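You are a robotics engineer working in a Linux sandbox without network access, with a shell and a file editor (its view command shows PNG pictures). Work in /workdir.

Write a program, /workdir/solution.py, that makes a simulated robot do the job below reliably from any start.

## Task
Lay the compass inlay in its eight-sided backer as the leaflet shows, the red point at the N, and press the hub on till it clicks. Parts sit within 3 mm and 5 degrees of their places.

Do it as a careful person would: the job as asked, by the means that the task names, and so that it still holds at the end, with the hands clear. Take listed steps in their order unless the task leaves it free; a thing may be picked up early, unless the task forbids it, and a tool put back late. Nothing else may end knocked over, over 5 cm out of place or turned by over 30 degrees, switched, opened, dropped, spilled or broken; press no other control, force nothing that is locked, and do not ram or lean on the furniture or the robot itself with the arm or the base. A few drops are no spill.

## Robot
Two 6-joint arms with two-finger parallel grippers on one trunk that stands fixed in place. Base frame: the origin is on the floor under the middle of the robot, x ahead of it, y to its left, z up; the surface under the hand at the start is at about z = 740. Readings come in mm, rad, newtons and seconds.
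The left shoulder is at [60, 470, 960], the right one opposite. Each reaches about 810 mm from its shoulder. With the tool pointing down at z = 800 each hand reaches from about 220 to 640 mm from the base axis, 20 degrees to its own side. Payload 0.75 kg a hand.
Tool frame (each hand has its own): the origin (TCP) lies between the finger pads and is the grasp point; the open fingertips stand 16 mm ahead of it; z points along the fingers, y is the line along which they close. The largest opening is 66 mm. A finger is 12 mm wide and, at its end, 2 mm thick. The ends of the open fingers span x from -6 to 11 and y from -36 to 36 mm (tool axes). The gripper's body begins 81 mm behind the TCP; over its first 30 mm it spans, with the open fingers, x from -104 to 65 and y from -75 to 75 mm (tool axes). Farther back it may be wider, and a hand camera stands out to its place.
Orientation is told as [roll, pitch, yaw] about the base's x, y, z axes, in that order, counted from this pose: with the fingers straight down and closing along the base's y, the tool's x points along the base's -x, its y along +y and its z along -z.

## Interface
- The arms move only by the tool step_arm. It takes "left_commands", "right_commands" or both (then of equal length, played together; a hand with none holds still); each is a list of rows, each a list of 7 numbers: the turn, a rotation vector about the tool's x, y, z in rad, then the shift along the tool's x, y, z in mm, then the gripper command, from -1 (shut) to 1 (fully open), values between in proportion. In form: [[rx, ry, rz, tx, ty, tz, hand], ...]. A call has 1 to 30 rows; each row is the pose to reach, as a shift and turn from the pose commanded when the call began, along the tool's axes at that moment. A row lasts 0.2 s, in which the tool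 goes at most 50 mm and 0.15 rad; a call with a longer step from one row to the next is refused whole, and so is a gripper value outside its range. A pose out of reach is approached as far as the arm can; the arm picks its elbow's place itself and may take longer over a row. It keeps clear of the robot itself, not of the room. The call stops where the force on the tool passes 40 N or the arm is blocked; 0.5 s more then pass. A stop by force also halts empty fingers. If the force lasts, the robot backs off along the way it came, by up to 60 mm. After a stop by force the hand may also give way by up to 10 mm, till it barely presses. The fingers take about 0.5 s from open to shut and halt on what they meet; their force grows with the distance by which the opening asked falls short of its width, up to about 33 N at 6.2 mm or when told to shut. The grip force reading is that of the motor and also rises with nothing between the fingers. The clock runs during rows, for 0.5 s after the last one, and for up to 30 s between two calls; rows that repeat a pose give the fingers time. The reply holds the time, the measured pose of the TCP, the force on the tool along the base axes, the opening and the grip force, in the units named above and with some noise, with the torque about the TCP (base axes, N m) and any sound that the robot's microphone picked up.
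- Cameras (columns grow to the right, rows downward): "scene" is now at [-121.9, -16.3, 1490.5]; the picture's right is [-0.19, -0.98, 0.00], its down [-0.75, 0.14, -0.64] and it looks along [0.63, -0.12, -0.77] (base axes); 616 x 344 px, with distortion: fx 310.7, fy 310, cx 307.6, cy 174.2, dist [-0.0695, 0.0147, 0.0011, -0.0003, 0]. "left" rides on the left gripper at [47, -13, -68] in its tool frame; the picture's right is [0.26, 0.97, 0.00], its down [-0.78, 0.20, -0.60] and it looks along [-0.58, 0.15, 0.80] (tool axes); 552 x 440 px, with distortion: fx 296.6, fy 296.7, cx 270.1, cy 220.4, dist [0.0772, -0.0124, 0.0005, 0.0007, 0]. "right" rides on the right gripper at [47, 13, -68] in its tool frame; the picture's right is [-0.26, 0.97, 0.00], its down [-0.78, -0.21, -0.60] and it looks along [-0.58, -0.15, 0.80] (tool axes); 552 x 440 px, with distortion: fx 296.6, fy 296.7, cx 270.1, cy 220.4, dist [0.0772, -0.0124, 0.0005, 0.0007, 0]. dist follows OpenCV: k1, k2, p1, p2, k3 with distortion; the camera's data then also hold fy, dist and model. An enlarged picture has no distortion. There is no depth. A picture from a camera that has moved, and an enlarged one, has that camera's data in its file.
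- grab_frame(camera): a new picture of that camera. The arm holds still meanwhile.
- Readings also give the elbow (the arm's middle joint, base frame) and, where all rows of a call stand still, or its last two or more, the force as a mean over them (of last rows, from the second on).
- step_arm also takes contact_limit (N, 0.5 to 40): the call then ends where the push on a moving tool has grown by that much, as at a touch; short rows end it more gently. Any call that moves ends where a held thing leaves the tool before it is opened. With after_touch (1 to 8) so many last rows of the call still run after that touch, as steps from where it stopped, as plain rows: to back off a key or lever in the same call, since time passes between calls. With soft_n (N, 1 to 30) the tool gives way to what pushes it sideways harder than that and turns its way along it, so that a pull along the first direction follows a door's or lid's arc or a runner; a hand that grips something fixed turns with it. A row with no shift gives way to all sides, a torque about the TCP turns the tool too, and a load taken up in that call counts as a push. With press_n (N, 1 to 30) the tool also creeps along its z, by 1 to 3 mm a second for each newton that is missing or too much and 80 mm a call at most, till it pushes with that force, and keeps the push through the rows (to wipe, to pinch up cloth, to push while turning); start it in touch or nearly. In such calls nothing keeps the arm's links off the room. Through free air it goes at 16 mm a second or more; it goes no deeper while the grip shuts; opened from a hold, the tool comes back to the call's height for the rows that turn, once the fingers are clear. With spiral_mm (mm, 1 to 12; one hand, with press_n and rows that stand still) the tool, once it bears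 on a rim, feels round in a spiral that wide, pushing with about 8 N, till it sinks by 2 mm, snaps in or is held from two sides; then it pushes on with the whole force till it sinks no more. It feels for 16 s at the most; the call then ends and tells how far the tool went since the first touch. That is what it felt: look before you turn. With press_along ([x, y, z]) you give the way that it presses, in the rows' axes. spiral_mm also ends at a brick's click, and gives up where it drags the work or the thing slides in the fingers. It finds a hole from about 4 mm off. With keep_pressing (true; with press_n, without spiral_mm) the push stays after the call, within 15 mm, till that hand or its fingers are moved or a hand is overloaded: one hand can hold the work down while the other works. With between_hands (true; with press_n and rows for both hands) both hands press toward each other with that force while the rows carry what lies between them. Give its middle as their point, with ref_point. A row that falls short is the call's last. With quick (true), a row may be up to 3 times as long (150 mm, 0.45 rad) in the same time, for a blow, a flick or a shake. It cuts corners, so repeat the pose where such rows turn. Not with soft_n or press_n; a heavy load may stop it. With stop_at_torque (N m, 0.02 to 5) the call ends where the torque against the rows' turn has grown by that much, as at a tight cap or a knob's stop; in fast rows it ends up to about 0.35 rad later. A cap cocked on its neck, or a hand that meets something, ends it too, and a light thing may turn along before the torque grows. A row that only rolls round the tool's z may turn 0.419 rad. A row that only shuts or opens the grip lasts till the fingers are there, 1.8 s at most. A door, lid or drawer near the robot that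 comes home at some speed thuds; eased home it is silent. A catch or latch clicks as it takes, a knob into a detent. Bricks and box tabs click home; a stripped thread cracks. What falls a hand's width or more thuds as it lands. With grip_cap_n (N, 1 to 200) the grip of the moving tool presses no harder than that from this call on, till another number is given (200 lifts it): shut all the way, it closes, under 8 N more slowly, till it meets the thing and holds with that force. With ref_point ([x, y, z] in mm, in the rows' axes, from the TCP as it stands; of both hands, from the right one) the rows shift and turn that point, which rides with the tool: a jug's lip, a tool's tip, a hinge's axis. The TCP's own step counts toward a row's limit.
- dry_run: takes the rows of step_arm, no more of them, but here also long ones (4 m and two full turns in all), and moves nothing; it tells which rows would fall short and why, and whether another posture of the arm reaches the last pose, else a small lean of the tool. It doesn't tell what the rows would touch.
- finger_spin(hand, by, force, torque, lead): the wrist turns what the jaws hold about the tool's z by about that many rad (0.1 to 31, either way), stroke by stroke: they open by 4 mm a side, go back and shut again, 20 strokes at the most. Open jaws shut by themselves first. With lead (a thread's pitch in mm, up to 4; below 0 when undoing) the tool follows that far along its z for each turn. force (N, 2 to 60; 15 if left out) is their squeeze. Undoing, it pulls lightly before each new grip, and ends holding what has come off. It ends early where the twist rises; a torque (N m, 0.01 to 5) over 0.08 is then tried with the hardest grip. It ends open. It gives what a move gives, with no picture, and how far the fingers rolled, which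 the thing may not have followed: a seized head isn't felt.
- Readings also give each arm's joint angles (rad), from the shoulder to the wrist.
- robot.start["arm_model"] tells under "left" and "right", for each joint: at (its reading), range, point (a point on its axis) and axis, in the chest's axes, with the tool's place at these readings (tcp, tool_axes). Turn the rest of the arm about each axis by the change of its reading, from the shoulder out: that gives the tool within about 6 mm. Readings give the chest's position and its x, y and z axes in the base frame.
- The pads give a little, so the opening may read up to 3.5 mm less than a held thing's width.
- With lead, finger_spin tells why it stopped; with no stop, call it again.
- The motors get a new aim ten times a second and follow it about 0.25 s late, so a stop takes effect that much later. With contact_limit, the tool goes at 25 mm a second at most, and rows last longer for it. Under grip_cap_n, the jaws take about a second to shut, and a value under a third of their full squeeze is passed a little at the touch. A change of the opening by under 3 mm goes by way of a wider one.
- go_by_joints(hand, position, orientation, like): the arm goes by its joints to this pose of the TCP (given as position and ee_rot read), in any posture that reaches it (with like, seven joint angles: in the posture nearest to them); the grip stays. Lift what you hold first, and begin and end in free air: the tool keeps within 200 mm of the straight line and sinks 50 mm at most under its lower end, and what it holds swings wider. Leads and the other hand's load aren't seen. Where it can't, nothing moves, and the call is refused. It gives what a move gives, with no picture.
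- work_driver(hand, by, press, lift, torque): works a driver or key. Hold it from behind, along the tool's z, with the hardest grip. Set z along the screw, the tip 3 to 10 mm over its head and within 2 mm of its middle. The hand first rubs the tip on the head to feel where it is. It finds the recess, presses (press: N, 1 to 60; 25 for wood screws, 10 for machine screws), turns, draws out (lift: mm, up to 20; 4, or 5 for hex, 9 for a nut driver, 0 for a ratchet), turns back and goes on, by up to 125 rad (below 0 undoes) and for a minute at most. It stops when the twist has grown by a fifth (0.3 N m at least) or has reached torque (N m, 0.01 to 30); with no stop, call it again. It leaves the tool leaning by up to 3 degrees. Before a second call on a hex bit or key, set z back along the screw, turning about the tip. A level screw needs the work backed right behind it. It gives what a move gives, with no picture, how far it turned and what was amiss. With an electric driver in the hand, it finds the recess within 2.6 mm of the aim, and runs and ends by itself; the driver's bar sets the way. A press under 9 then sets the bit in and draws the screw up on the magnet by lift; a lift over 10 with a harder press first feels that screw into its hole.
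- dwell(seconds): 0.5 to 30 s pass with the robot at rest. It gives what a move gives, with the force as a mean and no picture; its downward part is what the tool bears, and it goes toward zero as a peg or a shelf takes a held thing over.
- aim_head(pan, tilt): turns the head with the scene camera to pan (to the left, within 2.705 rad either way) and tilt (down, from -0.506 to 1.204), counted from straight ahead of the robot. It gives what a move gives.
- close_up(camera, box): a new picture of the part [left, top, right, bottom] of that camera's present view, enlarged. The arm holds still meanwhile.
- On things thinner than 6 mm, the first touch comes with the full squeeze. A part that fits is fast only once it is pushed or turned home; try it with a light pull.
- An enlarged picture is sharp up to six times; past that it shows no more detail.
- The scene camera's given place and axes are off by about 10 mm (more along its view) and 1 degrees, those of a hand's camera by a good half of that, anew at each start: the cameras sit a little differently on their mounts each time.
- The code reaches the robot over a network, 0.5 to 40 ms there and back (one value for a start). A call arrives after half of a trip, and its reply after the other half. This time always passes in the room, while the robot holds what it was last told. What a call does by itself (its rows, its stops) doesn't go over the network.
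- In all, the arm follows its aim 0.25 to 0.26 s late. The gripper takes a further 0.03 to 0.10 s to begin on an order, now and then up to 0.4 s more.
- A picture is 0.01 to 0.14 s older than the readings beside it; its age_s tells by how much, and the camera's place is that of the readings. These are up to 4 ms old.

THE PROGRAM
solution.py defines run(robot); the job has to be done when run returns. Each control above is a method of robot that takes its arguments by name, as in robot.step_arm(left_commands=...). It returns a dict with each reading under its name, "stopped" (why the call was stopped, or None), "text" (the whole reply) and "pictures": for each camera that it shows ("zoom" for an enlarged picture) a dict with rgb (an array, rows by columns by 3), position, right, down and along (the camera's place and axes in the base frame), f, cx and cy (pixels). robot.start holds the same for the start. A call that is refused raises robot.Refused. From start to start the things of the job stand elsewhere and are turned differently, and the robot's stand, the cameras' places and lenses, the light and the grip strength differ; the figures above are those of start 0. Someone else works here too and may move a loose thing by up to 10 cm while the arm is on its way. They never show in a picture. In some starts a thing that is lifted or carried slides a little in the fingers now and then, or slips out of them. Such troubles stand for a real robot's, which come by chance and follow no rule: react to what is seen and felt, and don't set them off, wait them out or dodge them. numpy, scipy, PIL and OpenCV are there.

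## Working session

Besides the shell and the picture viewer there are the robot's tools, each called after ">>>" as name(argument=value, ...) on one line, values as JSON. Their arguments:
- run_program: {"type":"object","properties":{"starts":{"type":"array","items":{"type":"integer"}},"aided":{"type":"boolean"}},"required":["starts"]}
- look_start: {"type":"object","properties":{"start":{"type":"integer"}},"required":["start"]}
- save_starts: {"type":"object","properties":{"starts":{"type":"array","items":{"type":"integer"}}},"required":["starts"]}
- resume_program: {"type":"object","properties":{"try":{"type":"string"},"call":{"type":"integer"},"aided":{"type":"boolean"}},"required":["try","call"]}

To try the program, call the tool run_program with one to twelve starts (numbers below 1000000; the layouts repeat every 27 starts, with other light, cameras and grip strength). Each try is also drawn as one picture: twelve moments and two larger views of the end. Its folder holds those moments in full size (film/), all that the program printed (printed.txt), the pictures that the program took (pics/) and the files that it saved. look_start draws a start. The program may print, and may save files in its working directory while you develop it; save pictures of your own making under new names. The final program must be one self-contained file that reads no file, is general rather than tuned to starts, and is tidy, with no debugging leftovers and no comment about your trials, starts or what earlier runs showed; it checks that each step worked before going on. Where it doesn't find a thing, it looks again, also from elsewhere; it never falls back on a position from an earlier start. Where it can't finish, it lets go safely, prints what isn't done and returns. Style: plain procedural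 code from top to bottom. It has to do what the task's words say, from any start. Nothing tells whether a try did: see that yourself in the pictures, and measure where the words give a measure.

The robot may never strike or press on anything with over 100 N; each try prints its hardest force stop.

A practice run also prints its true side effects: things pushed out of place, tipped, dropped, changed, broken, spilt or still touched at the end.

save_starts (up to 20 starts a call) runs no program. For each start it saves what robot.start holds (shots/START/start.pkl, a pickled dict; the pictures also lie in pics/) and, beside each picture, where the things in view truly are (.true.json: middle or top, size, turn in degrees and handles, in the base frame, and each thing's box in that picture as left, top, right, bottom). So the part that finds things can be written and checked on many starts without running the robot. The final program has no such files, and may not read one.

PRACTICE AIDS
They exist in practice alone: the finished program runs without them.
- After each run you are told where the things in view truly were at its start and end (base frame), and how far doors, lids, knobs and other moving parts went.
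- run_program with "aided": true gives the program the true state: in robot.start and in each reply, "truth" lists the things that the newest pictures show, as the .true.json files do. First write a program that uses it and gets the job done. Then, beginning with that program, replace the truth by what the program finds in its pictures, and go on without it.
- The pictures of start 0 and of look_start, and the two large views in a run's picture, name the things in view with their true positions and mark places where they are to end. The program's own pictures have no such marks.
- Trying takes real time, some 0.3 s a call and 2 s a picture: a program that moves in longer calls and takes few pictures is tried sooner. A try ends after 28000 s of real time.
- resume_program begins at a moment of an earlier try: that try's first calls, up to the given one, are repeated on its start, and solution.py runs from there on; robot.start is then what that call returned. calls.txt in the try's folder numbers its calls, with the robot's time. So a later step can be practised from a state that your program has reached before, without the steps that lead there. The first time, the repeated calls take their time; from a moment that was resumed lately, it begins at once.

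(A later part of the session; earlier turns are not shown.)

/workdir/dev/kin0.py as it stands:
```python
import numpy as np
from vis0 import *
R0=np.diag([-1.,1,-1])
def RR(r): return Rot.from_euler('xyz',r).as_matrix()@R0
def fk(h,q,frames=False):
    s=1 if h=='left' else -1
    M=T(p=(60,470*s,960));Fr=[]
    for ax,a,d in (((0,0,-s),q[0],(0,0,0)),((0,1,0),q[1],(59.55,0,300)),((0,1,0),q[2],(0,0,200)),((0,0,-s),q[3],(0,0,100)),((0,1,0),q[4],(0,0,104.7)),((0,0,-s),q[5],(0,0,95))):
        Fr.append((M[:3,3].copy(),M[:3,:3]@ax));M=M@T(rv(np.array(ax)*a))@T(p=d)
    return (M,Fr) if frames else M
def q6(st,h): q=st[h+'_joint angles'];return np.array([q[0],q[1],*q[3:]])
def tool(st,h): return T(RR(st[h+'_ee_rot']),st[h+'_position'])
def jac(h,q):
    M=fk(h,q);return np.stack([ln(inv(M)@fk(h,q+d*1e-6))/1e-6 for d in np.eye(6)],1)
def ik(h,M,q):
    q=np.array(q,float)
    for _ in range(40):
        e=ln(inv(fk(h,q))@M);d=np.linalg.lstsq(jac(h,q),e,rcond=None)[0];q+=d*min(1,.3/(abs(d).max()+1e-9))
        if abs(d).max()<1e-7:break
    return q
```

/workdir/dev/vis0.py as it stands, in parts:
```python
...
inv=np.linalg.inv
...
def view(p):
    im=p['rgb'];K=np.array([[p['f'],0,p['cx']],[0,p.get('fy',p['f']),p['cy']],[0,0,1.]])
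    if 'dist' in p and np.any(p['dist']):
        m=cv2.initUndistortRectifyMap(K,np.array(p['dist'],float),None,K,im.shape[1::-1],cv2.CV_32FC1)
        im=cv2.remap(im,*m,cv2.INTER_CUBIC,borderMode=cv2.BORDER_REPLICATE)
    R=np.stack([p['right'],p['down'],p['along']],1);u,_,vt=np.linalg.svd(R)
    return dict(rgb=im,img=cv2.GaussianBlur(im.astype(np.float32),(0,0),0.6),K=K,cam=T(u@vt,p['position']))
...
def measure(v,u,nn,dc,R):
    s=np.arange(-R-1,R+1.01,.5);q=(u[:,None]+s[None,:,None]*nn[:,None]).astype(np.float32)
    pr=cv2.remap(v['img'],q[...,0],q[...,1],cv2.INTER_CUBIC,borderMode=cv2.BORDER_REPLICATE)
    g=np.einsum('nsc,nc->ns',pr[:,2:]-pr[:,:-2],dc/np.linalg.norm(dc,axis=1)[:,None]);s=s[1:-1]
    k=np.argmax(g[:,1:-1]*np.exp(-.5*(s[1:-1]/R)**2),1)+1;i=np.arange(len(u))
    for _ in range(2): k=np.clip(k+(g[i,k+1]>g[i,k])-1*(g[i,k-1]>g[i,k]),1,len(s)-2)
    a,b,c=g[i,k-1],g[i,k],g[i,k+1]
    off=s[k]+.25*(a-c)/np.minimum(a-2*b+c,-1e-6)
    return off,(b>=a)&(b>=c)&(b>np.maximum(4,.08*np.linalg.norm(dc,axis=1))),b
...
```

```bash
mkdir -p /workdir/src && cd /workdir/src && cat > a_geometry.py <<'E'
"""Lay the compass inlay in its backer and press the hub on.

Lengths are in mm and angles in rad. A pose is a 4 x 4 matrix. The map frame is the base
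frame as the head camera sees it; each arm learns where it truly is in that frame from the
pictures of its hand camera.
"""
import functools
import itertools

import cv2
import numpy as np
from numpy.linalg import inv, norm
from scipy.spatial.transform import Rotation

# ---------------------------------------------------------------- the kit
TABLE = 740.0
FLOOR, PLATE = 12.0, 17.0           # the pockets' floor and the plate's top, over the table
HEIGHT = 21.6                       # of the points and the border pieces
CHANNEL, RIM = (117.5, 150.5), 158.0
HUB_RADIUS, HUB_SIDE, HUB_TOP = 18.7, 28.0, 33.0
# Half outlines as (along, across): of pockets from the backer's middle, of pieces from their own.
POCKETS = ([(23.0, 6.9), (47.0, 16.95), (113.5, 1.9)], [(22.85, 6.05), (41.95, 13.45), (90.5, 1.9)])
LONG = [(-45.75, 5.85), (-20.3, 16.5), (45.75, 1.5)]
SHORT = [(-34.1, 5.0), (-13.9, 13.0), (34.1, 1.6)]
BORDER = [(-15.9, 48.35), (15.9, 61.4)]
# Each piece's x points away from the backer's middle: half outline, colours left and right.
PIECES = {"north": (LONG, "white", "red"), "long": (LONG, "white", "dark"), "short": (SHORT, "white", "dark"),
          "brown": (BORDER, "dark", "dark"), "orange": (BORDER, "orange", "orange")}
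# The leaflet's order: kind, eighths of a turn from the N, distance from the middle.
PLACES = ([("north", 0, 67.25)] + [("long", k, 67.25) for k in (2, 4, 6)] + [("short", k, 56.0) for k in (1, 3, 5, 7)]
          + [("brown", k, 134.0) for k in (0, 2, 4, 6)] + [("orange", k, 134.0) for k in (1, 3, 5, 7)] + [("hub", 0, 0.0)])
COLOURS = {"table": (115, 135, 115), "floor": (220, 180, 125), "red floor": (195, 70, 60), "plate": (190, 145, 80),
           "plate side": (75, 50, 20), "base side": (110, 85, 50), "pin": (130, 85, 15), "finger": (28, 28, 24),
           "white": (238, 218, 185), "white side": (140, 125, 98), "dark": (80, 60, 52), "dark side": (35, 24, 18),
           "red": (200, 62, 42), "red side": (105, 28, 18), "orange": (185, 100, 45), "orange side": (100, 50, 20),
           "brass": (205, 150, 45), "brass side": (80, 65, 20)}

# ---------------------------------------------------------------- the robot
SIDES = {"left": 1, "right": -1}
SHOULDER = np.array([60.0, 470.0, 960.0])
UPPER_ARM, FOREARM, HAND = np.array([59.55, 0.0, 300.0]), 300.0, 199.7
JOINT_RANGE = np.array([(-3.0, 3.0), (-1.75, 1.18), (0.5, 3.0), (-2.9, 2.9), (0.3, 2.14), (-2.95, 2.95)])
FINGERTIP = np.array([4.6, 0.0, 16.4])   # midway between the fingers' ends, in the tool frame
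DOWN = np.diag([-1.0, 1.0, -1.0, 1.0])   # the tool pointing straight down
RANDOM = np.random.default_rng(0)


# ---------------------------------------------------------------- poses
def pose(turn=(0, 0, 0), shift=(0, 0, 0)):
    """The pose with this rotation vector and this origin."""
    result = np.eye(4)
    result[:3, :3], result[:3, 3] = Rotation.from_rotvec(turn).as_matrix(), shift
    return result


def shifted(x, y, z):
    return pose(shift=(x, y, z))


def level(x, y, z, yaw):
    return pose((0, 0, yaw), (x, y, z))


def twist(matrix):
    """A pose as six numbers: rotation vector and origin."""
    return np.r_[Rotation.from_matrix(matrix[:3, :3]).as_rotvec(), matrix[:3, 3]]


def untwist(numbers):
    return pose(numbers[:3], numbers[3:])


def carry(matrix, points):
    return np.asarray(points, float) @ matrix[:3, :3].T + matrix[:3, 3]


def yaw_of(matrix):
    return np.arctan2(matrix[1, 0] - matrix[0, 1], matrix[0, 0] + matrix[1, 1])


def tilt_of(matrix):
    return np.arccos(np.clip(matrix[2, 2], -1, 1))


def wrap(angle):
    return (angle + np.pi) % (2 * np.pi) - np.pi


def unit(vector):
    return vector / (norm(vector, axis=-1, keepdims=True) + 1e-9)


# ---------------------------------------------------------------- shapes
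def raised(outline, z):
    return np.c_[outline, np.full(len(outline), z)]


def mirrored(half):
    """The whole outline, anticlockwise."""
    return np.array([(x, -y) for x, y in half] + half[::-1])


def polygon(apothem, corners=8):
    angles = (np.arange(corners) + 0.5) * 2 * np.pi / corners
    return np.c_[np.cos(angles), np.sin(angles)] * apothem / np.cos(np.pi / corners)


def band(low, high, colour):
    """The faces between two rings of corners."""
    return [([np.array([low[i - 1], low[i], high[i], high[i - 1]])], colour) for i in range(len(low))]


def walls(outline, bottom, top, colour):
    return band(raised(outline, bottom), raised(outline, top), colour)


def backer_faces():
    """In the order in which they cover each other."""
    star = np.vstack([carry(level(0, 0, 0, k * np.pi / 4), raised(mirrored(POCKETS[k % 2]), 0))[:, :2] for k in range(8)])
    plate, inner, outer, pin = polygon(CHANNEL[0]), polygon(CHANNEL[1])[::-1], polygon(RIM), polygon(5, 16)
    return (walls(outer, 0, FLOOR, "base side")
            + [([raised(outer, FLOOR)], "floor"), ([raised(star[:6], FLOOR)], "red floor")]
            + walls(star[::-1], FLOOR, PLATE, "plate side") + walls(plate, FLOOR, PLATE, "plate side")
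            + walls(inner, FLOOR, PLATE, "dark side") + walls(outer, FLOOR, PLATE, "dark side")
            + [([raised(plate, PLATE), raised(star[::-1], PLATE)], "plate"),
               ([raised(outer, PLATE), raised(inner, PLATE)], "dark")]
            + walls(pin, FLOOR, 20, "pin") + [([raised(pin, 20)], "pin")])


def piece_faces(kind, bottom):
    if kind == "hub":
        ring = polygon(HUB_RADIUS, 20)
        return (walls(ring, bottom, HUB_SIDE, "brass side") + [([raised(ring[::-1], bottom)], "brass side")]
                + band(raised(ring, HUB_SIDE), raised(ring / 20, HUB_TOP), "brass") + [([raised(ring / 20, HUB_TOP)], "brass")])
    half, left, right = PIECES[kind]
    outlines = [(mirrored(half), left)]
    if left != right:
        side = np.array([(half[0][0], 0), (half[-1][0], 0)] + half[::-1])
        outlines = [(side, left), (side[::-1] * (1, -1), right)]
    faces = []
    for outline, colour in outlines:
        faces += [face for face in walls(outline, bottom, HEIGHT, colour + " side") if face[0][0][:, 1].any()]
        faces += [([raised(outline, HEIGHT)], colour), ([raised(outline[::-1], bottom)], colour)]
    return faces


def finger_rings(width, length):
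    """For each finger, its corners at its end and this far behind the end."""
    end = np.array([(-0.5, -0.1, 16.4), (9.8, -0.1, 16.4), (9.5, 1.6, 16.4), (-0.5, 1.6, 16.4)])
    slope = np.array([(-11.4, 3.1, -31.4), (9.4, 3.1, -31.4), (5.9, 14.4, -31.4), (-11.4, 14.4, -31.4)]) / 31.4
    rings = np.array([end + slope * length, end]) + (0, width / 2, 0)
    return rings, rings[:, ::-1] * (1, -1, 1)


@functools.lru_cache(maxsize=64)
def shape(kind, detail=0):
    """Faces and edges of a thing. detail: how deep a piece is sunk, or how far the fingers are open."""
    if kind == "fingers":
        faces = [face for low, high in finger_rings(detail, 28) for face in band(low, high, "finger") + [([high], "finger")]]
    else:
        faces = backer_faces() if kind == "backer" else piece_faces(kind, detail)
    loops = [(index, loop) for index, (face, _) in enumerate(faces) for loop in face]
    return {"faces": faces, "colours": np.array([COLOURS[colour] for _, colour in faces], np.float32),
            "normals": unit(np.array([np.cross(face[0], np.roll(face[0], -1, 0)).sum(0) for face, _ in faces])),
            "anchors": np.array([face[0][0] for face, _ in faces]),
            "starts": np.vstack([loop for _, loop in loops]), "ends": np.vstack([np.roll(loop, -1, 0) for _, loop in loops]),
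            "owners": np.concatenate([[index] * len(loop) for index, loop in loops])}


def new_thing(kind, where, detail=0):
    """place: its index in PLACES once it is seated."""
    return {"kind": kind, "pose": where, "detail": detail, "place": None}


def shape_of(thing):
    return shape(thing["kind"], thing["detail"])


def corners_of(thing):
    return carry(thing["pose"], shape_of(thing)["starts"])


E
cat > b_vision.py <<'E'
# ---------------------------------------------------------------- seeing
def new_view(picture):
    """A picture without distortion, with its lens and its camera's pose."""
    image = picture["rgb"].astype(np.float32)
    lens = np.array([[picture["f"], 0, picture["cx"]], [0, picture.get("fy", picture["f"]), picture["cy"]], [0, 0, 1]])
    if np.any(picture.get("dist", 0)):
        maps = cv2.initUndistortRectifyMap(lens, np.array(picture["dist"], float), None, lens, image.shape[1::-1], cv2.CV_32FC1)
        image = cv2.remap(image, *maps, cv2.INTER_CUBIC, borderMode=cv2.BORDER_REPLICATE)
    axes = np.c_[picture["right"], picture["down"], picture["along"]]
    return {"image": cv2.GaussianBlur(image, (0, 0), 0.6), "lens": lens, "blind": np.zeros(image.shape[:2], bool),
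            "camera": pose(Rotation.from_matrix(axes).as_rotvec(), picture["position"])}


def pixels(lens, points):
    """Where points, given in the camera's frame, show in its picture."""
    return points[..., :2] / np.maximum(points[..., 2:], 1e-3) * lens.diagonal()[:2] + lens[:2, 2]


def project(view, points):
    return pixels(view["lens"], carry(inv(view["camera"]), points))


def look_up(image, where, method=cv2.INTER_LINEAR):
    return cv2.remap(image, where.astype(np.float32), None, method, borderMode=cv2.BORDER_REPLICATE)


def fill(image, loops, value):
    cv2.fillPoly(image, [np.round(np.clip(loop, -1e5, 1e5) * 16).astype(np.int32) for loop in loops], value, shift=4)


def paint(view, things):
    """What the view should show: a face's number for each pixel, the faces' colours, each thing's first number."""
    labels = np.zeros(view["blind"].shape, np.int32)
    firsts = np.cumsum([1] + [len(shape_of(thing)["faces"]) for thing in things])
    eye, back = view["camera"][:3, 3], inv(view["camera"])
    distances = [np.inf if thing["kind"] == "backer" else norm(thing["pose"][:3, 3] - eye) for thing in things]
    for index in np.argsort(distances)[::-1]:
        form, seen = shape_of(things[index]), back @ things[index]["pose"]
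        for face in np.flatnonzero(((inv(seen)[:3, 3] - form["anchors"]) * form["normals"]).sum(1) > 0):
            loops = [carry(seen, loop) for loop in form["faces"][face][0]]
            if loops[0][:, 2].max() > 3:
                fill(labels, [pixels(view["lens"], np.maximum(loop, (-1e5, -1e5, 3))) for loop in loops], int(firsts[index] + face))
    colours = np.vstack([np.float32([COLOURS["table"]])] + [shape_of(thing)["colours"] for thing in things])
    return labels, colours, firsts


def edge_samples(view, things, chosen, gap=4.0):
    """Points on the visible edges of the chosen things, with each edge's normal and step in colour."""
    labels, colours, firsts = paint(view, things)
    size, parts = np.array(labels.shape[::-1]), []
    for index, thing in enumerate(things):
        if not any(thing is other for other in chosen):
            continue
        form, seen = shape_of(thing), inv(view["camera"]) @ thing["pose"]
        starts, ends = carry(seen, form["starts"]), carry(seen, form["ends"])
        ahead = np.minimum(starts[:, 2], ends[:, 2]) > 3
        spans = pixels(view["lens"], ends) - pixels(view["lens"], starts)
        counts = (np.minimum(norm(spans, axis=1), 900) / gap + np.arange(len(spans)) * 0.618 % 1).astype(int) * ahead
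        edge = np.repeat(np.arange(len(spans)), counts)
        share = (np.arange(len(edge)) - (np.cumsum(counts) - counts)[edge] + 0.5) / counts[edge]
        local = form["starts"][edge] + share[:, None] * (form["ends"] - form["starts"])[edge]
        parts.append((np.full(len(edge), index), firsts[index] + form["owners"][edge], local,
                      carry(thing["pose"], local), unit(spans[edge, ::-1] * (-1, 1))))
    owner, face, local, point, normal = map(np.concatenate, zip(*parts))
    at = project(view, point)
    probes = np.clip(np.round(at + np.reshape([-3, -1.6, 0, 1.6, 3], (5, 1, 1)) * normal), 0, size - 1).astype(int)
    found = labels[probes[..., 1], probes[..., 0]]
    deep, inside, _, outside, beyond = colours[found]
    keep = (((at > 6) & (at < size - 7)).all(1) & (found[1] == face) & (deep == inside).all(1) & (outside == beyond).all(1)
            & (norm(outside - inside, axis=1) > 25) & ~view["blind"][probes[2, :, 1], probes[2, :, 0]])
    samples = {"owner": owner, "local": local, "point": point, "at": at, "normal": normal, "step": outside - inside}
    return {name: values[keep] for name, values in samples.items()}, colours[labels]


def find_edges(view, samples, reach):
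    """How far from each sample, along its normal, the picture has such a step in colour, and whether it has one."""
    steps = np.arange(-reach - 1, reach + 1.01, 0.5)
    profile = look_up(view["image"], samples["at"][:, None] + steps[:, None] * samples["normal"][:, None], cv2.INTER_CUBIC)
    slope, steps = np.einsum("nsc,nc->ns", profile[:, 2:] - profile[:, :-2], unit(samples["step"])), steps[1:-1]
    best, rows = np.argmax((slope * np.exp(-0.5 * (steps / reach) ** 2))[:, 1:-1], 1) + 1, np.arange(len(slope))
    for _ in range(2):
        climb = (slope[rows, best + 1] > slope[rows, best]) * 1 - (slope[rows, best - 1] > slope[rows, best])
        best = np.clip(best + climb, 1, len(steps) - 2)
    before, peak, after = slope[rows, best - 1], slope[rows, best], slope[rows, best + 1]
    real = (peak >= before) & (peak >= after) & (peak > np.maximum(3, 0.06 * norm(samples["step"], axis=1)))
    return steps[best] + real * 0.25 * (before - after) / np.minimum(before - 2 * peak + after, -1e-6), real


def agreement(view, things, thing, tolerance=1.5):
    """The share of a thing's edge samples that the picture bears out, and their number."""
    samples, _ = edge_samples(view, things, [thing], 3)
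    if len(samples["at"]) == 0:
        return 0.0, 0
    offsets, real = find_edges(view, samples, tolerance + 1)
    return np.mean(real & (abs(offsets) < tolerance)), len(offsets)


def new_group(members, frame, spread):
    """Things that move as one, about a frame, by about so much in each of the six ways (or with this covariance)."""
    spread = np.asarray(spread, float)
    return {"members": members, "frame": frame.copy(), "moved": np.zeros(6),
            "covariance": np.diag(spread ** 2 + 1e-12) if spread.ndim == 1 else spread}


def motion_of(group, moved):
    return group["frame"] @ untwist(moved) @ inv(group["frame"])


def search(view, things, group, tries=1500):
    """Move a group to where its edges suit the picture best, by a random search from coarse to fine."""
    samples, expected = edge_samples(view, things, group["members"])
    if len(samples["at"]) < 8:
        return
    picked = RANDOM.permutation(len(samples["at"]))[:200]
    at, normal = samples["at"][picked], samples["normal"][picked]
    points, seen = carry(inv(group["frame"]), samples["point"][picked]), inv(view["camera"]) @ group["frame"]
    root = np.linalg.cholesky(group["covariance"])
    guesses = RANDOM.normal(size=(2 * tries, 6)) * RANDOM.uniform(0.2, 1.5, (2 * tries, 1))
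    for width, scatter in ((12, 0.25), (9, 0.18), (7, 0.12), (5, 0.08), (4, 0.05), (3, 0.03), (2.5, 0.0)):
        image, model = (cv2.GaussianBlur(source, (0, 0), width / 2.5) for source in (view["image"], expected))
        step = (look_up(model, at[None] + width * normal) - look_up(model, at[None] - width * normal))[0]
        moves = guesses @ root.T
        turns = seen[:3, :3] @ Rotation.from_rotvec(moves[:, :3]).as_matrix()
        where = pixels(view["lens"], points @ turns.transpose(0, 2, 1) + carry(seen, moves[:, 3:])[:, None])
        found = look_up(image, where + width * normal) - look_up(image, where - width * normal)
        match = 2 * (found * step).sum(2) / ((found ** 2).sum(2) + (step ** 2).sum(1) + 400)
        hidden = look_up(view["blind"].astype(np.uint8), where, cv2.INTER_NEAREST) > 0
        score = np.where(hidden, 0.1, match).mean(1) - 0.002 * (guesses ** 2).sum(1)
        best = guesses[np.argsort(-score)[:40]]
        parents = best[(RANDOM.random(tries) ** 2 * len(best)).astype(int)]
        blend = (best[RANDOM.integers(len(best), size=tries)] - parents) * RANDOM.normal(0, 0.3, (tries, 1))
        guesses = np.vstack([best, parents + blend + RANDOM.normal(size=(tries, 6)) * RANDOM.uniform(0, scatter, (tries, 1))])
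    group["moved"] = root @ best[0]
    for thing in group["members"]:
        thing["pose"] = motion_of(group, group["moved"]) @ thing["pose"]


def refine(view, things, groups, reaches=(6, 4, 3, 2)):
    """Move groups, each inside those before it, till their edges lie on the picture's. Gives the fit's covariance."""
    prior = np.zeros((6 * len(groups),) * 2)
    for k, group in enumerate(groups):
        prior[6 * k:6 * k + 6, 6 * k:6 * k + 6] = inv(group["covariance"])
    belongs = np.array([[any(thing is member for member in group["members"]) for thing in things] for group in groups])
    chosen, weights = [thing for thing, used in zip(things, belongs.any(0)) if used], prior

    def motions(index):
        return itertools.accumulate([np.eye(4)] + [motion_of(group, group["moved"]) if belongs[k, index] else np.eye(4)
                                                   for k, group in enumerate(groups)], np.matmul)

    bases = [inv(list(motions(index))[-1]) @ thing["pose"] for index, thing in enumerate(things)]
    for reach in reaches:
        samples, _ = edge_samples(view, things, chosen)
        if len(samples["at"]) < 8:
            break
        offsets, real = find_edges(view, samples, reach)
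        owner, normal = samples["owner"], samples["normal"]
        goal = (samples["at"] * normal).sum(1) + offsets
        for softness in (0.6, 0.35, 0.25, 0.25):
            poses = np.array([thing["pose"] for thing in things])[owner]
            points = np.einsum("nij,nj->ni", poses[:, :3, :3], samples["local"]) + poses[:, :3, 3]
            seen = carry(inv(view["camera"]), points)
            miss = (pixels(view["lens"], seen) * normal).sum(1) - goal
            across = normal * view["lens"].diagonal()[:2] / seen[:, 2:]
            slope = np.c_[across, -(across * seen[:, :2]).sum(1) / seen[:, 2]] @ view["camera"][:3, :3].T
            jacobian = np.hstack([np.c_[np.cross(points - group["frame"][:3, 3] - group["frame"][:3, :3] @ group["moved"][3:], slope)
                                        @ group["frame"][:3, :3], slope @ group["frame"][:3, :3]] * belongs[k, owner][:, None]
                                  for k, group in enumerate(groups)])
            trust = real / (1 + (miss / (softness * reach + 0.3)) ** 2) ** 2
            weights = jacobian.T @ (jacobian * trust[:, None]) + prior
            moved = np.concatenate([group["moved"] for group in groups])
            moved -= np.linalg.solve(weights, jacobian.T @ (trust * miss) + prior @ moved)
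            for group, numbers in zip(groups, moved.reshape(-1, 6)):
                group["moved"] = numbers
            for index in np.flatnonzero(belongs.any(0)):
                things[index]["pose"] = list(motions(index))[-1] @ bases[index]
    return inv(weights)


E
cat > c_arm.py <<'E'
# ---------------------------------------------------------------- the arms
def joint_frames(side, joints):
    """The frame after each joint, and last the tool's."""
    sign = SIDES[side]
    frame, frames = shifted(*SHOULDER * (1, sign, 1)), []
    links = ((0, 0, 0), UPPER_ARM, (0, 0, 0), (0, 0, FOREARM), (0, 0, 0), (0, 0, HAND))
    for axis, angle, link in zip(joint_axes(side), joints, links):
        frames.append(frame @ pose(axis * angle))
        frame = frames[-1] @ shifted(*link)
    return frames + [frame]


def joint_axes(side):
    roll, pitch = (0, 0, -SIDES[side]), (0, 1, 0)
    return np.array([roll, pitch, pitch, roll, pitch, roll], float)


def tool_at(side, joints):
    return joint_frames(side, joints)[-1]


def joints_for(side, tool):
    """The joint angles for a tool's pose, with the elbow up; the arm is straight where the pose is too far."""
    sign, upper = SIDES[side], norm(UPPER_ARM)
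    wrist = tool[:3, 3] - HAND * tool[:3, 2] - SHOULDER * (1, sign, 1)
    bearing, out, distance = np.arctan2(wrist[1], wrist[0]), np.hypot(*wrist[:2]), norm(wrist)
    rise = np.arctan2(out, wrist[2]) - np.arccos(np.clip((upper ** 2 + distance ** 2 - FOREARM ** 2) / (2 * upper * distance), -1, 1))
    fall = np.arctan2(out - upper * np.sin(rise), wrist[2] - upper * np.cos(rise))
    lift = rise - np.arctan2(UPPER_ARM[0], UPPER_ARM[2])
    rest = Rotation.from_euler("ZY", (bearing, fall)).as_matrix().T @ tool[:3, :3]
    return np.array([-sign * bearing, lift, fall - lift, -sign * np.arctan2(rest[1, 2], rest[0, 2]),
                     np.arccos(np.clip(rest[2, 2], -1, 1)), -sign * np.arctan2(rest[2, 1], -rest[2, 0])])


def margin_of(joints):
    """How far the joints are inside their ranges."""
    return min((joints - JOINT_RANGE[:, 0]).min(), (JOINT_RANGE[:, 1] - joints).min())


def read_tool(reply, side):
    return pose(Rotation.from_euler("xyz", reply[side + "_ee_rot"]).as_rotvec(), reply[side + "_position"]) @ DOWN


E
cat a_geometry.py b_vision.py c_arm.py > ../dev/lib.py
cd /workdir && cat > solution.py <<'E'
import sys; sys.path.insert(0,'/workdir/dev')
from lib import *
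import pickle,json,os
LONGRUN=os.getcwd().split('start')[-1] in ('0','1','2','3','5','6')
def run(robot):
    log=[];last=robot.start;aim={};rec=[];rng=np.random.default_rng(1)
    def pic(cam,box=None):
        r=robot.grab_frame(camera=cam) if box is None else robot.close_up(camera=cam,box=[int(b) for b in box])
        p=r['pictures'][cam if box is None else 'zoom']
        log.append(dict(cam=cam,pic=p,state={k:v for k,v in last.items() if k!='pictures'},truth=r.get('truth')));return p
    def go(h,M,g=1):
        nonlocal last
        q0,q1=aim[h],joints_for(h,M);z0=tool_at(h,q0)[2,3]
        for n in range(3,200):
            P=[]
            for s in np.linspace(0,1,n):
                X=tool_at(h,q0+(q1-q0)*s);X[2,3]=z0+(M[2,3]-z0)*s;P.append(X)
            D=np.array([twist(inv(a)@b) for a,b in zip(P,P[1:])])
            if norm(D[:,:3],axis=1).max()<.14 and norm(D[:,3:],axis=1).max()<40: break
        C=P.pop(0);before=joints_for(h,read_tool(last,h))
        while P:
            last=robot.step_arm(**{h+'_commands':[[*twist(inv(C)@X),g] for X in P[:30]]});C=P[:30][-1];P=P[30:]
        aim[h]=q1;rec.append((h,before,q1,joints_for(h,read_tool(last,h)),last[h+'_wrist_force'],last['stopped']))
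    for h,s in SIDES.items():
        last=robot.go_by_joints(hand=h,position=[270,600*s,1050],orientation=[0,0,0]);aim[h]=joints_for(h,shifted(270,600*s,1050)@DOWN)
    last=robot.aim_head(pan=0,tilt=.8)
    v=new_view(pic('scene'))
    uv=project(v,[(x,y,750) for x in(200,840) for y in(-640,640)]);lo=np.maximum(uv.min(0),0);hi=np.minimum(uv.max(0),(616,344))
    w=np.array([616,344])/3.6*v['lens'][0,0]/310;n=np.ceil((hi-lo)/(w-6)).astype(int);print(lo,hi,n)
    for x in np.linspace(lo[0],hi[0]-w[0],n[0]):
        for y in np.linspace(lo[1],hi[1]-w[1],n[1]): pic('scene',[x,y,x+w[0],y+w[1]])
    if LONGRUN:
      for h,s,N in(('left',1,44),('right',-1,24)):
        k=0
        while k<N:
            p=np.array([rng.uniform(300,660),s*rng.uniform(30,430),rng.uniform(825,880) if k else 930]);yaw=rng.uniform(-3.14,3.14) if k>1 else -.8*s
            if k<2: p[:2]=440,130*s
            d=unit(p[:2]-(60,470*s));lean=rng.choice([0,0,rng.uniform(0,.55)]) if k>1 else 0
            M=pose(np.array([d[1],-d[0],0])*lean+np.r_[rng.normal(0,.08,2),0],p)@level(0,0,0,yaw)@DOWN
            if margin_of(joints_for(h,M))<.02: continue
            go(h,M,1 if k%4 else 0);pic(h);k+=1
        go(h,shifted(270,600*s,1050)@DOWN)
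    pickle.dump((log,rec,{k:v for k,v in robot.start.items()}),open('log.pkl','wb'))
E
python3 - <<'E'
import sys; sys.path.insert(0,'/workdir/dev')
from lib import *
import kin0
for h in SIDES:
    q=np.array([.5,.4,1.5,.2,1.3,-2.]);print(abs(tool_at(h,q)-kin0.fk(h,q)).max(),joints_for(h,tool_at(h,q)))
E
```

```text
5.684341886080802e-14 [ 0.5  0.4  1.5  0.2  1.3 -2. ]
5.684341886080802e-14 [ 0.5  0.4  1.5  0.2  1.3 -2. ]
```

>>> run_program(starts=[0,1,2,3,4,5,6,7,8,9], aided=true)

```text
start 0: the program ran to its end; ended at 277 s after 157 calls; force stops 0; side effects: none; picture: runs/012_start0/film.png
truly, at the start (base frame, mm): north point middle [675.0, 211.0, 751.0], turned -83.0 degrees; long point middle [564.0, 268.0, 751.0], turned -93.0 degrees; long point middle [745.0, 279.0, 751.0], turned -95.0 degrees; long point middle [560.0, 447.0, 751.0], turned -107.0 degrees; short point middle [456.0, 222.0, 751.0], turned -113.0 degrees; short point middle [507.0, 319.0, 751.0], turned 92.0 degrees; short point middle [350.0, 299.0, 751.0], turned -4.0 degrees; short point middle [456.0, 415.0, 751.0], turned -94.0 degrees; brown border piece middle [455.0, -208.0, 751.0], turned 167.0 degrees; orange border piece middle [715.0, -280.0, 751.0], turned -2.0 degrees; brown border piece middle [492.0, -368.0, 751.0], turned -1.0 degrees; orange border piece middle [639.0, -431.0, 751.0], turned 31.0 degrees; brown border piece middle [405.0, -283.0, 751.0], turned 11.0 degrees; orange border piece middle [654.0, -202.0, 751.0], turned -8.0 degrees; brown border piece middle [657.0, -342.0, 751.0], turned 3.0 degrees; orange border piece middle [336.0, -387.0, 751.0], turned -161.0 degrees
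truly, at the end (base frame, mm): north point middle [675.0, 211.0, 751.0], turned -83.0 degrees; long point middle [564.0, 268.0, 751.0], turned -93.0 degrees; long point middle [745.0, 279.0, 751.0], turned -95.0 degrees; long point middle [560.0, 447.0, 751.0], turned -107.0 degrees; short point middle [456.0, 222.0, 751.0], turned -113.0 degrees; short point middle [507.0, 319.0, 751.0], turned 92.0 degrees; short point middle [350.0, 299.0, 751.0], turned -4.0 degrees; short point middle [456.0, 415.0, 751.0], turned -94.0 degrees; brown border piece middle [455.0, -208.0, 751.0], turned 167.0 degrees; orange border piece middle [715.0, -280.0, 751.0], turned -2.0 degrees; brown border piece middle [492.0, -368.0, 751.0], turned -1.0 degrees; orange border piece middle [639.0, -431.0, 751.0], turned 31.0 degrees; brown border piece middle [405.0, -283.0, 751.0], turned 11.0 degrees; orange border piece middle [654.0, -202.0, 751.0], turned -8.0 degrees; brown border piece middle [657.0, -342.0, 751.0], turned 3.0 degrees; orange border piece middle [336.0, -387.0, 751.0], turned -161.0 degrees
[ 45.01444977 131.56730708] [571.17762383 295.29707357] [4 2]

start 1: the program ran to its end; ended at 277 s after 157 calls; force stops 0; side effects: none; picture: runs/012_start1/film.png
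truly, at the start (base frame, mm): north point middle [568.0, 206.0, 751.0], turned -93.0 degrees; long point middle [644.0, 281.0, 751.0], turned -95.0 degrees; long point middle [624.0, 346.0, 751.0], turned -87.0 degrees; long point middle [653.0, 457.0, 751.0], turned -161.0 degrees; short point middle [428.0, 230.0, 751.0], turned -94.0 degrees; short point middle [505.0, 346.0, 751.0], turned -121.0 degrees; short point middle [329.0, 240.0, 751.0], turned 163.0 degrees; short point middle [519.0, 438.0, 751.0], turned -112.0 degrees; brown border piece middle [470.0, -223.0, 751.0], turned 7.0 degrees; orange border piece middle [621.0, -240.0, 751.0], turned -2.0 degrees; brown border piece middle [320.0, -125.0, 751.0], turned -52.0 degrees; orange border piece middle [375.0, -411.0, 751.0], turned 174.0 degrees; brown border piece middle [472.0, -279.0, 751.0], turned 1.0 degrees; orange border piece middle [319.0, -262.0, 751.0], turned 176.0 degrees; brown border piece middle [659.0, -374.0, 751.0], turned -71.0 degrees; orange border piece middle [569.0, -445.0, 751.0], turned 77.0 degrees
truly, at the end (base frame, mm): north point middle [568.0, 206.0, 751.0], turned -93.0 degrees; long point middle [644.0, 281.0, 751.0], turned -95.0 degrees; long point middle [624.0, 346.0, 751.0], turned -87.0 degrees; long point middle [653.0, 457.0, 751.0], turned -161.0 degrees; short point middle [428.0, 230.0, 751.0], turned -94.0 degrees; short point middle [505.0, 346.0, 751.0], turned -121.0 degrees; short point middle [329.0, 240.0, 751.0], turned 163.0 degrees; short point middle [519.0, 438.0, 751.0], turned -112.0 degrees; brown border piece middle [470.0, -223.0, 751.0], turned 7.0 degrees; orange border piece middle [621.0, -240.0, 751.0], turned -2.0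 degrees; brown border piece middle [320.0, -125.0, 751.0], turned -52.0 degrees; orange border piece middle [375.0, -411.0, 751.0], turned 174.0 degrees; brown border piece middle [472.0, -279.0, 751.0], turned 1.0 degrees; orange border piece middle [319.0, -262.0, 751.0], turned 176.0 degrees; brown border piece middle [659.0, -374.0, 751.0], turned -71.0 degrees; orange border piece middle [569.0, -445.0, 751.0], turned 77.0 degrees
[ 92.52337227 139.52100141] [522.89444371 273.0926833 ] [4 2]

start 2: the program ran to its end; ended at 280 s after 157 calls; force stops 0; side effects: none; picture: runs/012_start2/film.png
truly, at the start (base frame, mm): north point middle [625.0, 220.0, 751.0], turned -78.0 degrees; long point middle [585.0, 282.0, 751.0], turned -92.0 degrees; long point middle [724.0, 310.0, 751.0], turned -63.0 degrees; long point middle [530.0, 404.0, 751.0], turned -94.0 degrees; short point middle [506.0, 190.0, 751.0], turned -86.0 degrees; short point middle [414.0, 294.0, 751.0], turned 174.0 degrees; short point middle [486.0, 282.0, 751.0], turned -111.0 degrees; short point middle [330.0, 317.0, 751.0], turned -59.0 degrees; brown border piece middle [316.0, -49.0, 751.0], turned -86.0 degrees; orange border piece middle [669.0, -275.0, 751.0], turned 5.0 degrees; brown border piece middle [508.0, -269.0, 751.0], turned -5.0 degrees; orange border piece middle [546.0, -449.0, 751.0], turned 93.0 degrees; brown border piece middle [289.0, -219.0, 751.0], turned 112.0 degrees; orange border piece middle [614.0, -191.0, 751.0], turned 2.0 degrees; brown border piece middle [706.0, -388.0, 751.0], turned -97.0 degrees; orange border piece middle [325.0, -343.0, 751.0], turned -31.0 degrees
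truly, at the end (base frame, mm): north point middle [625.0, 220.0, 751.0], turned -78.0 degrees; long point middle [585.0, 282.0, 751.0], turned -92.0 degrees; long point middle [724.0, 310.0, 751.0], turned -63.0 degrees; long point middle [530.0, 404.0, 751.0], turned -94.0 degrees; short point middle [506.0, 190.0, 751.0], turned -86.0 degrees; short point middle [414.0, 294.0, 751.0], turned 174.0 degrees; short point middle [486.0, 282.0, 751.0], turned -111.0 degrees; short point middle [330.0, 317.0, 751.0], turned -59.0 degrees; brown border piece middle [316.0, -49.0, 751.0], turned -86.0 degrees; orange border piece middle [669.0, -275.0, 751.0], turned 5.0 degrees; brown border piece middle [508.0, -269.0, 751.0], turned -5.0 degrees; orange border piece middle [546.0, -449.0, 751.0], turned 93.0 degrees; brown border piece middle [289.0, -219.0, 751.0], turned 112.0 degrees; orange border piece middle [614.0, -191.0, 751.0], turned 2.0 degrees; brown border piece middle [706.0, -388.0, 751.0], turned -97.0 degrees; orange border piece middle [325.0, -343.0, 751.0], turned -31.0 degrees
[ 64.93458292 135.53831334] [550.23909547 286.00518136] [4 2]

start 3: the program ran to its end; ended at 280 s after 157 calls; force stops 0; side effects: none; picture: runs/012_start3/film.png
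truly, at the start (base frame, mm): north point middle [624.0, 158.0, 751.0], turned -84.0 degrees; long point middle [654.0, 224.0, 751.0], turned -95.0 degrees; long point middle [561.0, 291.0, 751.0], turned 87.0 degrees; long point middle [551.0, 428.0, 751.0], turned 121.0 degrees; short point middle [503.0, 171.0, 751.0], turned -90.0 degrees; short point middle [399.0, 142.0, 751.0], turned -88.0 degrees; short point middle [387.0, 278.0, 751.0], turned 119.0 degrees; short point middle [460.0, 332.0, 751.0], turned 14.0 degrees; brown border piece middle [560.0, -249.0, 751.0], turned 179.0 degrees; orange border piece middle [743.0, -300.0, 751.0], turned -4.0 degrees; brown border piece middle [322.0, -268.0, 751.0], turned 141.0 degrees; orange border piece middle [649.0, -457.0, 751.0], turned 6.0 degrees; brown border piece middle [677.0, -533.0, 751.0], turned -158.0 degrees; orange border piece middle [550.0, -315.0, 751.0], turned 179.0 degrees; brown border piece middle [720.0, -361.0, 751.0], turned 5.0 degrees; orange border piece middle [429.0, -437.0, 751.0], turned 5.0 degrees
truly, at the end (base frame, mm): north point middle [624.0, 158.0, 751.0], turned -84.0 degrees; long point middle [654.0, 224.0, 751.0], turned -95.0 degrees; long point middle [561.0, 291.0, 751.0], turned 87.0 degrees; long point middle [551.0, 428.0, 751.0], turned 121.0 degrees; short point middle [503.0, 171.0, 751.0], turned -90.0 degrees; short point middle [399.0, 142.0, 751.0], turned -88.0 degrees; short point middle [387.0, 278.0, 751.0], turned 119.0 degrees; short point middle [460.0, 332.0, 751.0], turned 14.0 degrees; brown border piece middle [560.0, -249.0, 751.0], turned 179.0 degrees; orange border piece middle [743.0, -300.0, 751.0], turned -4.0 degrees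; brown border piece middle [322.0, -268.0, 751.0], turned 141.0 degrees; orange border piece middle [649.0, -457.0, 751.0], turned 6.0 degrees; brown border piece middle [677.0, -533.0, 751.0], turned -158.0 degrees; orange border piece middle [550.0, -315.0, 751.0], turned 179.0 degrees; brown border piece middle [720.0, -361.0, 751.0], turned 5.0 degrees; orange border piece middle [429.0, -437.0, 751.0], turned 5.0 degrees
[ 89.6050438  138.77723682] [524.77409679 274.16273122] [4 2]

start 4: the program ran to its end; ended at 6 s after 12 calls; force stops 0; side effects: none; picture: runs/012_start4/film.png
truly, at the start (base frame, mm): north point middle [646.0, 211.0, 751.0], turned -99.0 degrees; long point middle [645.0, 294.0, 751.0], turned -93.0 degrees; long point middle [759.0, 369.0, 751.0], turned -92.0 degrees; long point middle [580.0, 469.0, 751.0], turned 28.0 degrees; short point middle [495.0, 218.0, 751.0], turned -85.0 degrees; short point middle [517.0, 273.0, 751.0], turned -80.0 degrees; short point middle [478.0, 339.0, 751.0], turned -71.0 degrees; short point middle [373.0, 439.0, 751.0], turned -34.0 degrees; brown border piece middle [451.0, -223.0, 751.0], turned 165.0 degrees; orange border piece middle [629.0, -265.0, 751.0], turned 2.0 degrees; brown border piece middle [471.0, -297.0, 751.0], turned 3.0 degrees; orange border piece middle [579.0, -448.0, 751.0], turned 124.0 degrees; brown border piece middle [301.0, -374.0, 751.0], turned -37.0 degrees; orange border piece middle [639.0, -206.0, 751.0], turned -4.0 degrees; brown border piece middle [706.0, -340.0, 751.0], turned 5.0 degrees; orange border piece middle [301.0, -89.0, 751.0], turned -68.0 degrees
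truly, at the end (base frame, mm): north point middle [646.0, 211.0, 751.0], turned -99.0 degrees; long point middle [645.0, 294.0, 751.0], turned -93.0 degrees; long point middle [759.0, 369.0, 751.0], turned -92.0 degrees; long point middle [580.0, 469.0, 751.0], turned 28.0 degrees; short point middle [495.0, 218.0, 751.0], turned -85.0 degrees; short point middle [517.0, 273.0, 751.0], turned -80.0 degrees; short point middle [478.0, 339.0, 751.0], turned -71.0 degrees; short point middle [373.0, 439.0, 751.0], turned -34.0 degrees; brown border piece middle [451.0, -223.0, 751.0], turned 165.0 degrees; orange border piece middle [629.0, -265.0, 751.0], turned 2.0 degrees; brown border piece middle [471.0, -297.0, 751.0], turned 3.0 degrees; orange border piece middle [579.0, -448.0, 751.0], turned 124.0 degrees; brown border piece middle [301.0, -374.0, 751.0], turned -37.0 degrees; orange border piece middle [639.0, -206.0, 751.0], turned -4.0 degrees; brown border piece middle [706.0, -340.0, 751.0], turned 5.0 degrees; orange border piece middle [301.0, -89.0, 751.0], turned -68.0 degrees
[ 85.75315257 138.33502725] [530.00074158 276.38709071] [4 2]

start 5: the program ran to its end; ended at 282 s after 157 calls; force stops 0; side effects: none; picture: runs/012_start5/film.png
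truly, at the start (base frame, mm): north point middle [577.0, 169.0, 751.0], turned -84.0 degrees; long point middle [668.0, 238.0, 751.0], turned -113.0 degrees; long point middle [599.0, 371.0, 751.0], turned 58.0 degrees; long point middle [750.0, 358.0, 751.0], turned 171.0 degrees; short point middle [422.0, 141.0, 751.0], turned -95.0 degrees; short point middle [414.0, 218.0, 751.0], turned -86.0 degrees; short point middle [438.0, 295.0, 751.0], turned -79.0 degrees; short point middle [400.0, 368.0, 751.0], turned 61.0 degrees; brown border piece middle [468.0, -257.0, 751.0], turned 10.0 degrees; orange border piece middle [689.0, -351.0, 751.0], turned 14.0 degrees; brown border piece middle [472.0, -395.0, 751.0], turned 1.0 degrees; orange border piece middle [647.0, -532.0, 751.0], turned -174.0 degrees; brown border piece middle [416.0, -324.0, 751.0], turned -6.0 degrees; orange border piece middle [741.0, -250.0, 751.0], turned -3.0 degrees; brown border piece middle [640.0, -445.0, 751.0], turned -26.0 degrees; orange border piece middle [499.0, -478.0, 751.0], turned -2.0 degrees
truly, at the end (base frame, mm): north point middle [577.0, 169.0, 751.0], turned -84.0 degrees; long point middle [668.0, 238.0, 751.0], turned -113.0 degrees; long point middle [599.0, 371.0, 751.0], turned 58.0 degrees; long point middle [750.0, 358.0, 751.0], turned 171.0 degrees; short point middle [422.0, 141.0, 751.0], turned -95.0 degrees; short point middle [414.0, 218.0, 751.0], turned -86.0 degrees; short point middle [438.0, 295.0, 751.0], turned -79.0 degrees; short point middle [400.0, 368.0, 751.0], turned 61.0 degrees; brown border piece middle [468.0, -257.0, 751.0], turned 10.0 degrees; orange border piece middle [689.0, -351.0, 751.0], turned 14.0 degrees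; brown border piece middle [472.0, -395.0, 751.0], turned 1.0 degrees; orange border piece middle [647.0, -532.0, 751.0], turned -174.0 degrees; brown border piece middle [416.0, -324.0, 751.0], turned -6.0 degrees; orange border piece middle [741.0, -250.0, 751.0], turned -3.0 degrees; brown border piece middle [640.0, -445.0, 751.0], turned -26.0 degrees; orange border piece middle [499.0, -478.0, 751.0], turned -2.0 degrees
[102.2626885  141.10426556] [512.806212   268.51347454] [4 2]

start 6: the program ran to its end; ended at 278 s after 157 calls; force stops 0; side effects: none; picture: runs/012_start6/film.png
truly, at the start (base frame, mm): north point middle [666.0, 197.0, 751.0], turned -91.0 degrees; long point middle [671.0, 253.0, 751.0], turned -89.0 degrees; long point middle [705.0, 368.0, 751.0], turned -155.0 degrees; long point middle [631.0, 519.0, 751.0], turned -88.0 degrees; short point middle [503.0, 209.0, 751.0], turned -119.0 degrees; short point middle [462.0, 286.0, 751.0], turned -78.0 degrees; short point middle [597.0, 333.0, 751.0], turned -86.0 degrees; short point middle [415.0, 450.0, 751.0], turned 156.0 degrees; brown border piece middle [318.0, -71.0, 751.0], turned -20.0 degrees; orange border piece middle [633.0, -285.0, 751.0], turned 171.0 degrees; brown border piece middle [466.0, -346.0, 751.0], turned 23.0 degrees; orange border piece middle [599.0, -449.0, 751.0], turned 100.0 degrees; brown border piece middle [384.0, -235.0, 751.0], turned -154.0 degrees; orange border piece middle [650.0, -213.0, 751.0], turned 4.0 degrees; brown border piece middle [623.0, -343.0, 751.0], turned 0.0 degrees; orange border piece middle [429.0, -471.0, 751.0], turned 28.0 degrees
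truly, at the end (base frame, mm): north point middle [666.0, 197.0, 751.0], turned -91.0 degrees; long point middle [671.0, 253.0, 751.0], turned -89.0 degrees; long point middle [705.0, 368.0, 751.0], turned -155.0 degrees; long point middle [631.0, 519.0, 751.0], turned -88.0 degrees; short point middle [503.0, 209.0, 751.0], turned -119.0 degrees; short point middle [462.0, 286.0, 751.0], turned -78.0 degrees; short point middle [597.0, 333.0, 751.0], turned -86.0 degrees; short point middle [415.0, 450.0, 751.0], turned 156.0 degrees; brown border piece middle [318.0, -71.0, 751.0], turned -20.0 degrees; orange border piece middle [633.0, -285.0, 751.0], turned 171.0 degrees; brown border piece middle [466.0, -346.0, 751.0], turned 23.0 degrees; orange border piece middle [599.0, -449.0, 751.0], turned 100.0 degrees; brown border piece middle [384.0, -235.0, 751.0], turned -154.0 degrees; orange border piece middle [650.0, -213.0, 751.0], turned 4.0 degrees; brown border piece middle [623.0, -343.0, 751.0], turned 0.0 degrees; orange border piece middle [429.0, -471.0, 751.0], turned 28.0 degrees
[ 57.03088212 133.42448653] [557.14787331 289.02541239] [4 2]

start 7: the program ran to its end; ended at 6 s after 12 calls; force stops 0; side effects: none; picture: runs/012_start7/film.png
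truly, at the start (base frame, mm): north point middle [640.0, 200.0, 751.0], turned -91.0 degrees; long point middle [732.0, 257.0, 751.0], turned -85.0 degrees; long point middle [705.0, 351.0, 751.0], turned -109.0 degrees; long point middle [727.0, 459.0, 751.0], turned -136.0 degrees; short point middle [428.0, 214.0, 751.0], turned -108.0 degrees; short point middle [568.0, 263.0, 751.0], turned -113.0 degrees; short point middle [517.0, 348.0, 751.0], turned -106.0 degrees; short point middle [415.0, 420.0, 751.0], turned -86.0 degrees; brown border piece middle [321.0, -1.0, 751.0], turned 111.0 degrees; orange border piece middle [509.0, -282.0, 751.0], turned -68.0 degrees; brown border piece middle [498.0, -486.0, 751.0], turned -158.0 degrees; orange border piece middle [657.0, -455.0, 751.0], turned 58.0 degrees; brown border piece middle [323.0, -224.0, 751.0], turned -114.0 degrees; orange border piece middle [705.0, -264.0, 751.0], turned -162.0 degrees; brown border piece middle [634.0, -333.0, 751.0], turned -3.0 degrees; orange border piece middle [522.0, -404.0, 751.0], turned -10.0 degrees
truly, at the end (base frame, mm): north point middle [640.0, 200.0, 751.0], turned -91.0 degrees; long point middle [732.0, 257.0, 751.0], turned -85.0 degrees; long point middle [705.0, 351.0, 751.0], turned -109.0 degrees; long point middle [727.0, 459.0, 751.0], turned -136.0 degrees; short point middle [428.0, 214.0, 751.0], turned -108.0 degrees; short point middle [568.0, 263.0, 751.0], turned -113.0 degrees; short point middle [517.0, 348.0, 751.0], turned -106.0 degrees; short point middle [415.0, 420.0, 751.0], turned -86.0 degrees; brown border piece middle [321.0, -1.0, 751.0], turned 111.0 degrees; orange border piece middle [509.0, -282.0, 751.0],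 turned -68.0 degrees; brown border piece middle [498.0, -486.0, 751.0], turned -158.0 degrees; orange border piece middle [657.0, -455.0, 751.0], turned 58.0 degrees; brown border piece middle [323.0, -224.0, 751.0], turned -114.0 degrees; orange border piece middle [705.0, -264.0, 751.0], turned -162.0 degrees; brown border piece middle [634.0, -333.0, 751.0], turned -3.0 degrees; orange border piece middle [522.0, -404.0, 751.0], turned -10.0 degrees
[ 95.16310214 139.81972662] [519.7223861  271.60425519] [4 2]

start 8: the program ran to its end; ended at 6 s after 12 calls; force stops 0; side effects: none; picture: runs/012_start8/film.png
truly, at the start (base frame, mm): north point middle [592.0, 273.0, 751.0], turned -90.0 degrees; long point middle [637.0, 330.0, 751.0], turned -100.0 degrees; long point middle [668.0, 432.0, 751.0], turned -80.0 degrees; long point middle [592.0, 542.0, 751.0], turned -97.0 degrees; short point middle [442.0, 263.0, 751.0], turned -85.0 degrees; short point middle [346.0, 280.0, 751.0], turned 114.0 degrees; short point middle [493.0, 377.0, 751.0], turned -175.0 degrees; short point middle [338.0, 476.0, 751.0], turned 176.0 degrees; brown border piece middle [322.0, -187.0, 751.0], turned -83.0 degrees; orange border piece middle [657.0, -220.0, 751.0], turned 4.0 degrees; brown border piece middle [473.0, -304.0, 751.0], turned 2.0 degrees; orange border piece middle [725.0, -375.0, 751.0], turned 21.0 degrees; brown border piece middle [426.0, -204.0, 751.0], turned 125.0 degrees; orange border piece middle [654.0, -157.0, 751.0], turned 2.0 degrees; brown border piece middle [642.0, -299.0, 751.0], turned 6.0 degrees; orange border piece middle [526.0, -405.0, 751.0], turned 44.0 degrees
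truly, at the end (base frame, mm): north point middle [592.0, 273.0, 751.0], turned -90.0 degrees; long point middle [637.0, 330.0, 751.0], turned -100.0 degrees; long point middle [668.0, 432.0, 751.0], turned -80.0 degrees; long point middle [592.0, 542.0, 751.0], turned -97.0 degrees; short point middle [442.0, 263.0, 751.0], turned -85.0 degrees; short point middle [346.0, 280.0, 751.0], turned 114.0 degrees; short point middle [493.0, 377.0, 751.0], turned -175.0 degrees; short point middle [338.0, 476.0, 751.0], turned 176.0 degrees; brown border piece middle [322.0, -187.0, 751.0], turned -83.0 degrees; orange border piece middle [657.0, -220.0, 751.0], turned 4.0 degrees; brown border piece middle [473.0, -304.0, 751.0], turned 2.0 degrees; orange border piece middle [725.0, -375.0, 751.0], turned 21.0 degrees; brown border piece middle [426.0, -204.0, 751.0], turned 125.0 degrees; orange border piece middle [654.0, -157.0, 751.0], turned 2.0 degrees; brown border piece middle [642.0, -299.0, 751.0], turned 6.0 degrees; orange border piece middle [526.0, -405.0, 751.0], turned 44.0 degrees
[ 69.44013537 134.85030974] [547.01450863 283.64990806] [4 2]

start 9: the program ran to its end; ended at 7 s after 12 calls; force stops 0; side effects: none; picture: runs/012_start9/film.png
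truly, at the start (base frame, mm): north point middle [613.0, 211.0, 751.0], turned -75.0 degrees; long point middle [737.0, 249.0, 751.0], turned -96.0 degrees; long point middle [740.0, 355.0, 751.0], turned -110.0 degrees; long point middle [488.0, 478.0, 751.0], turned 66.0 degrees; short point middle [474.0, 214.0, 751.0], turned 112.0 degrees; short point middle [501.0, 287.0, 751.0], turned -85.0 degrees; short point middle [566.0, 386.0, 751.0], turned -77.0 degrees; short point middle [464.0, 352.0, 751.0], turned 45.0 degrees; brown border piece middle [306.0, 94.0, 751.0], turned 77.0 degrees; orange border piece middle [632.0, -272.0, 751.0], turned -6.0 degrees; brown border piece middle [514.0, -276.0, 751.0], turned 77.0 degrees; orange border piece middle [727.0, -402.0, 751.0], turned -4.0 degrees; brown border piece middle [387.0, -343.0, 751.0], turned -6.0 degrees; orange border piece middle [638.0, -206.0, 751.0], turned -9.0 degrees; brown border piece middle [636.0, -337.0, 751.0], turned -7.0 degrees; orange border piece middle [497.0, -432.0, 751.0], turned -4.0 degrees
truly, at the end (base frame, mm): north point middle [613.0, 211.0, 751.0], turned -75.0 degrees; long point middle [737.0, 249.0, 751.0], turned -96.0 degrees; long point middle [740.0, 355.0, 751.0], turned -110.0 degrees; long point middle [488.0, 478.0, 751.0], turned 66.0 degrees; short point middle [474.0, 214.0, 751.0], turned 112.0 degrees; short point middle [501.0, 287.0, 751.0], turned -85.0 degrees; short point middle [566.0, 386.0, 751.0], turned -77.0 degrees; short point middle [464.0, 352.0, 751.0], turned 45.0 degrees; brown border piece middle [306.0, 94.0, 751.0], turned 77.0 degrees; orange border piece middle [632.0, -272.0, 751.0], turned -6.0 degrees; brown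 border piece middle [514.0, -276.0, 751.0], turned 77.0 degrees; orange border piece middle [727.0, -402.0, 751.0], turned -4.0 degrees; brown border piece middle [387.0, -343.0, 751.0], turned -6.0 degrees; orange border piece middle [638.0, -206.0, 751.0], turned -9.0 degrees; brown border piece middle [636.0, -337.0, 751.0], turned -7.0 degrees; orange border piece middle [497.0, -432.0, 751.0], turned -4.0 degrees
[ 69.49513417 135.79254855] [545.93503457 283.71554001] [4 2]
```

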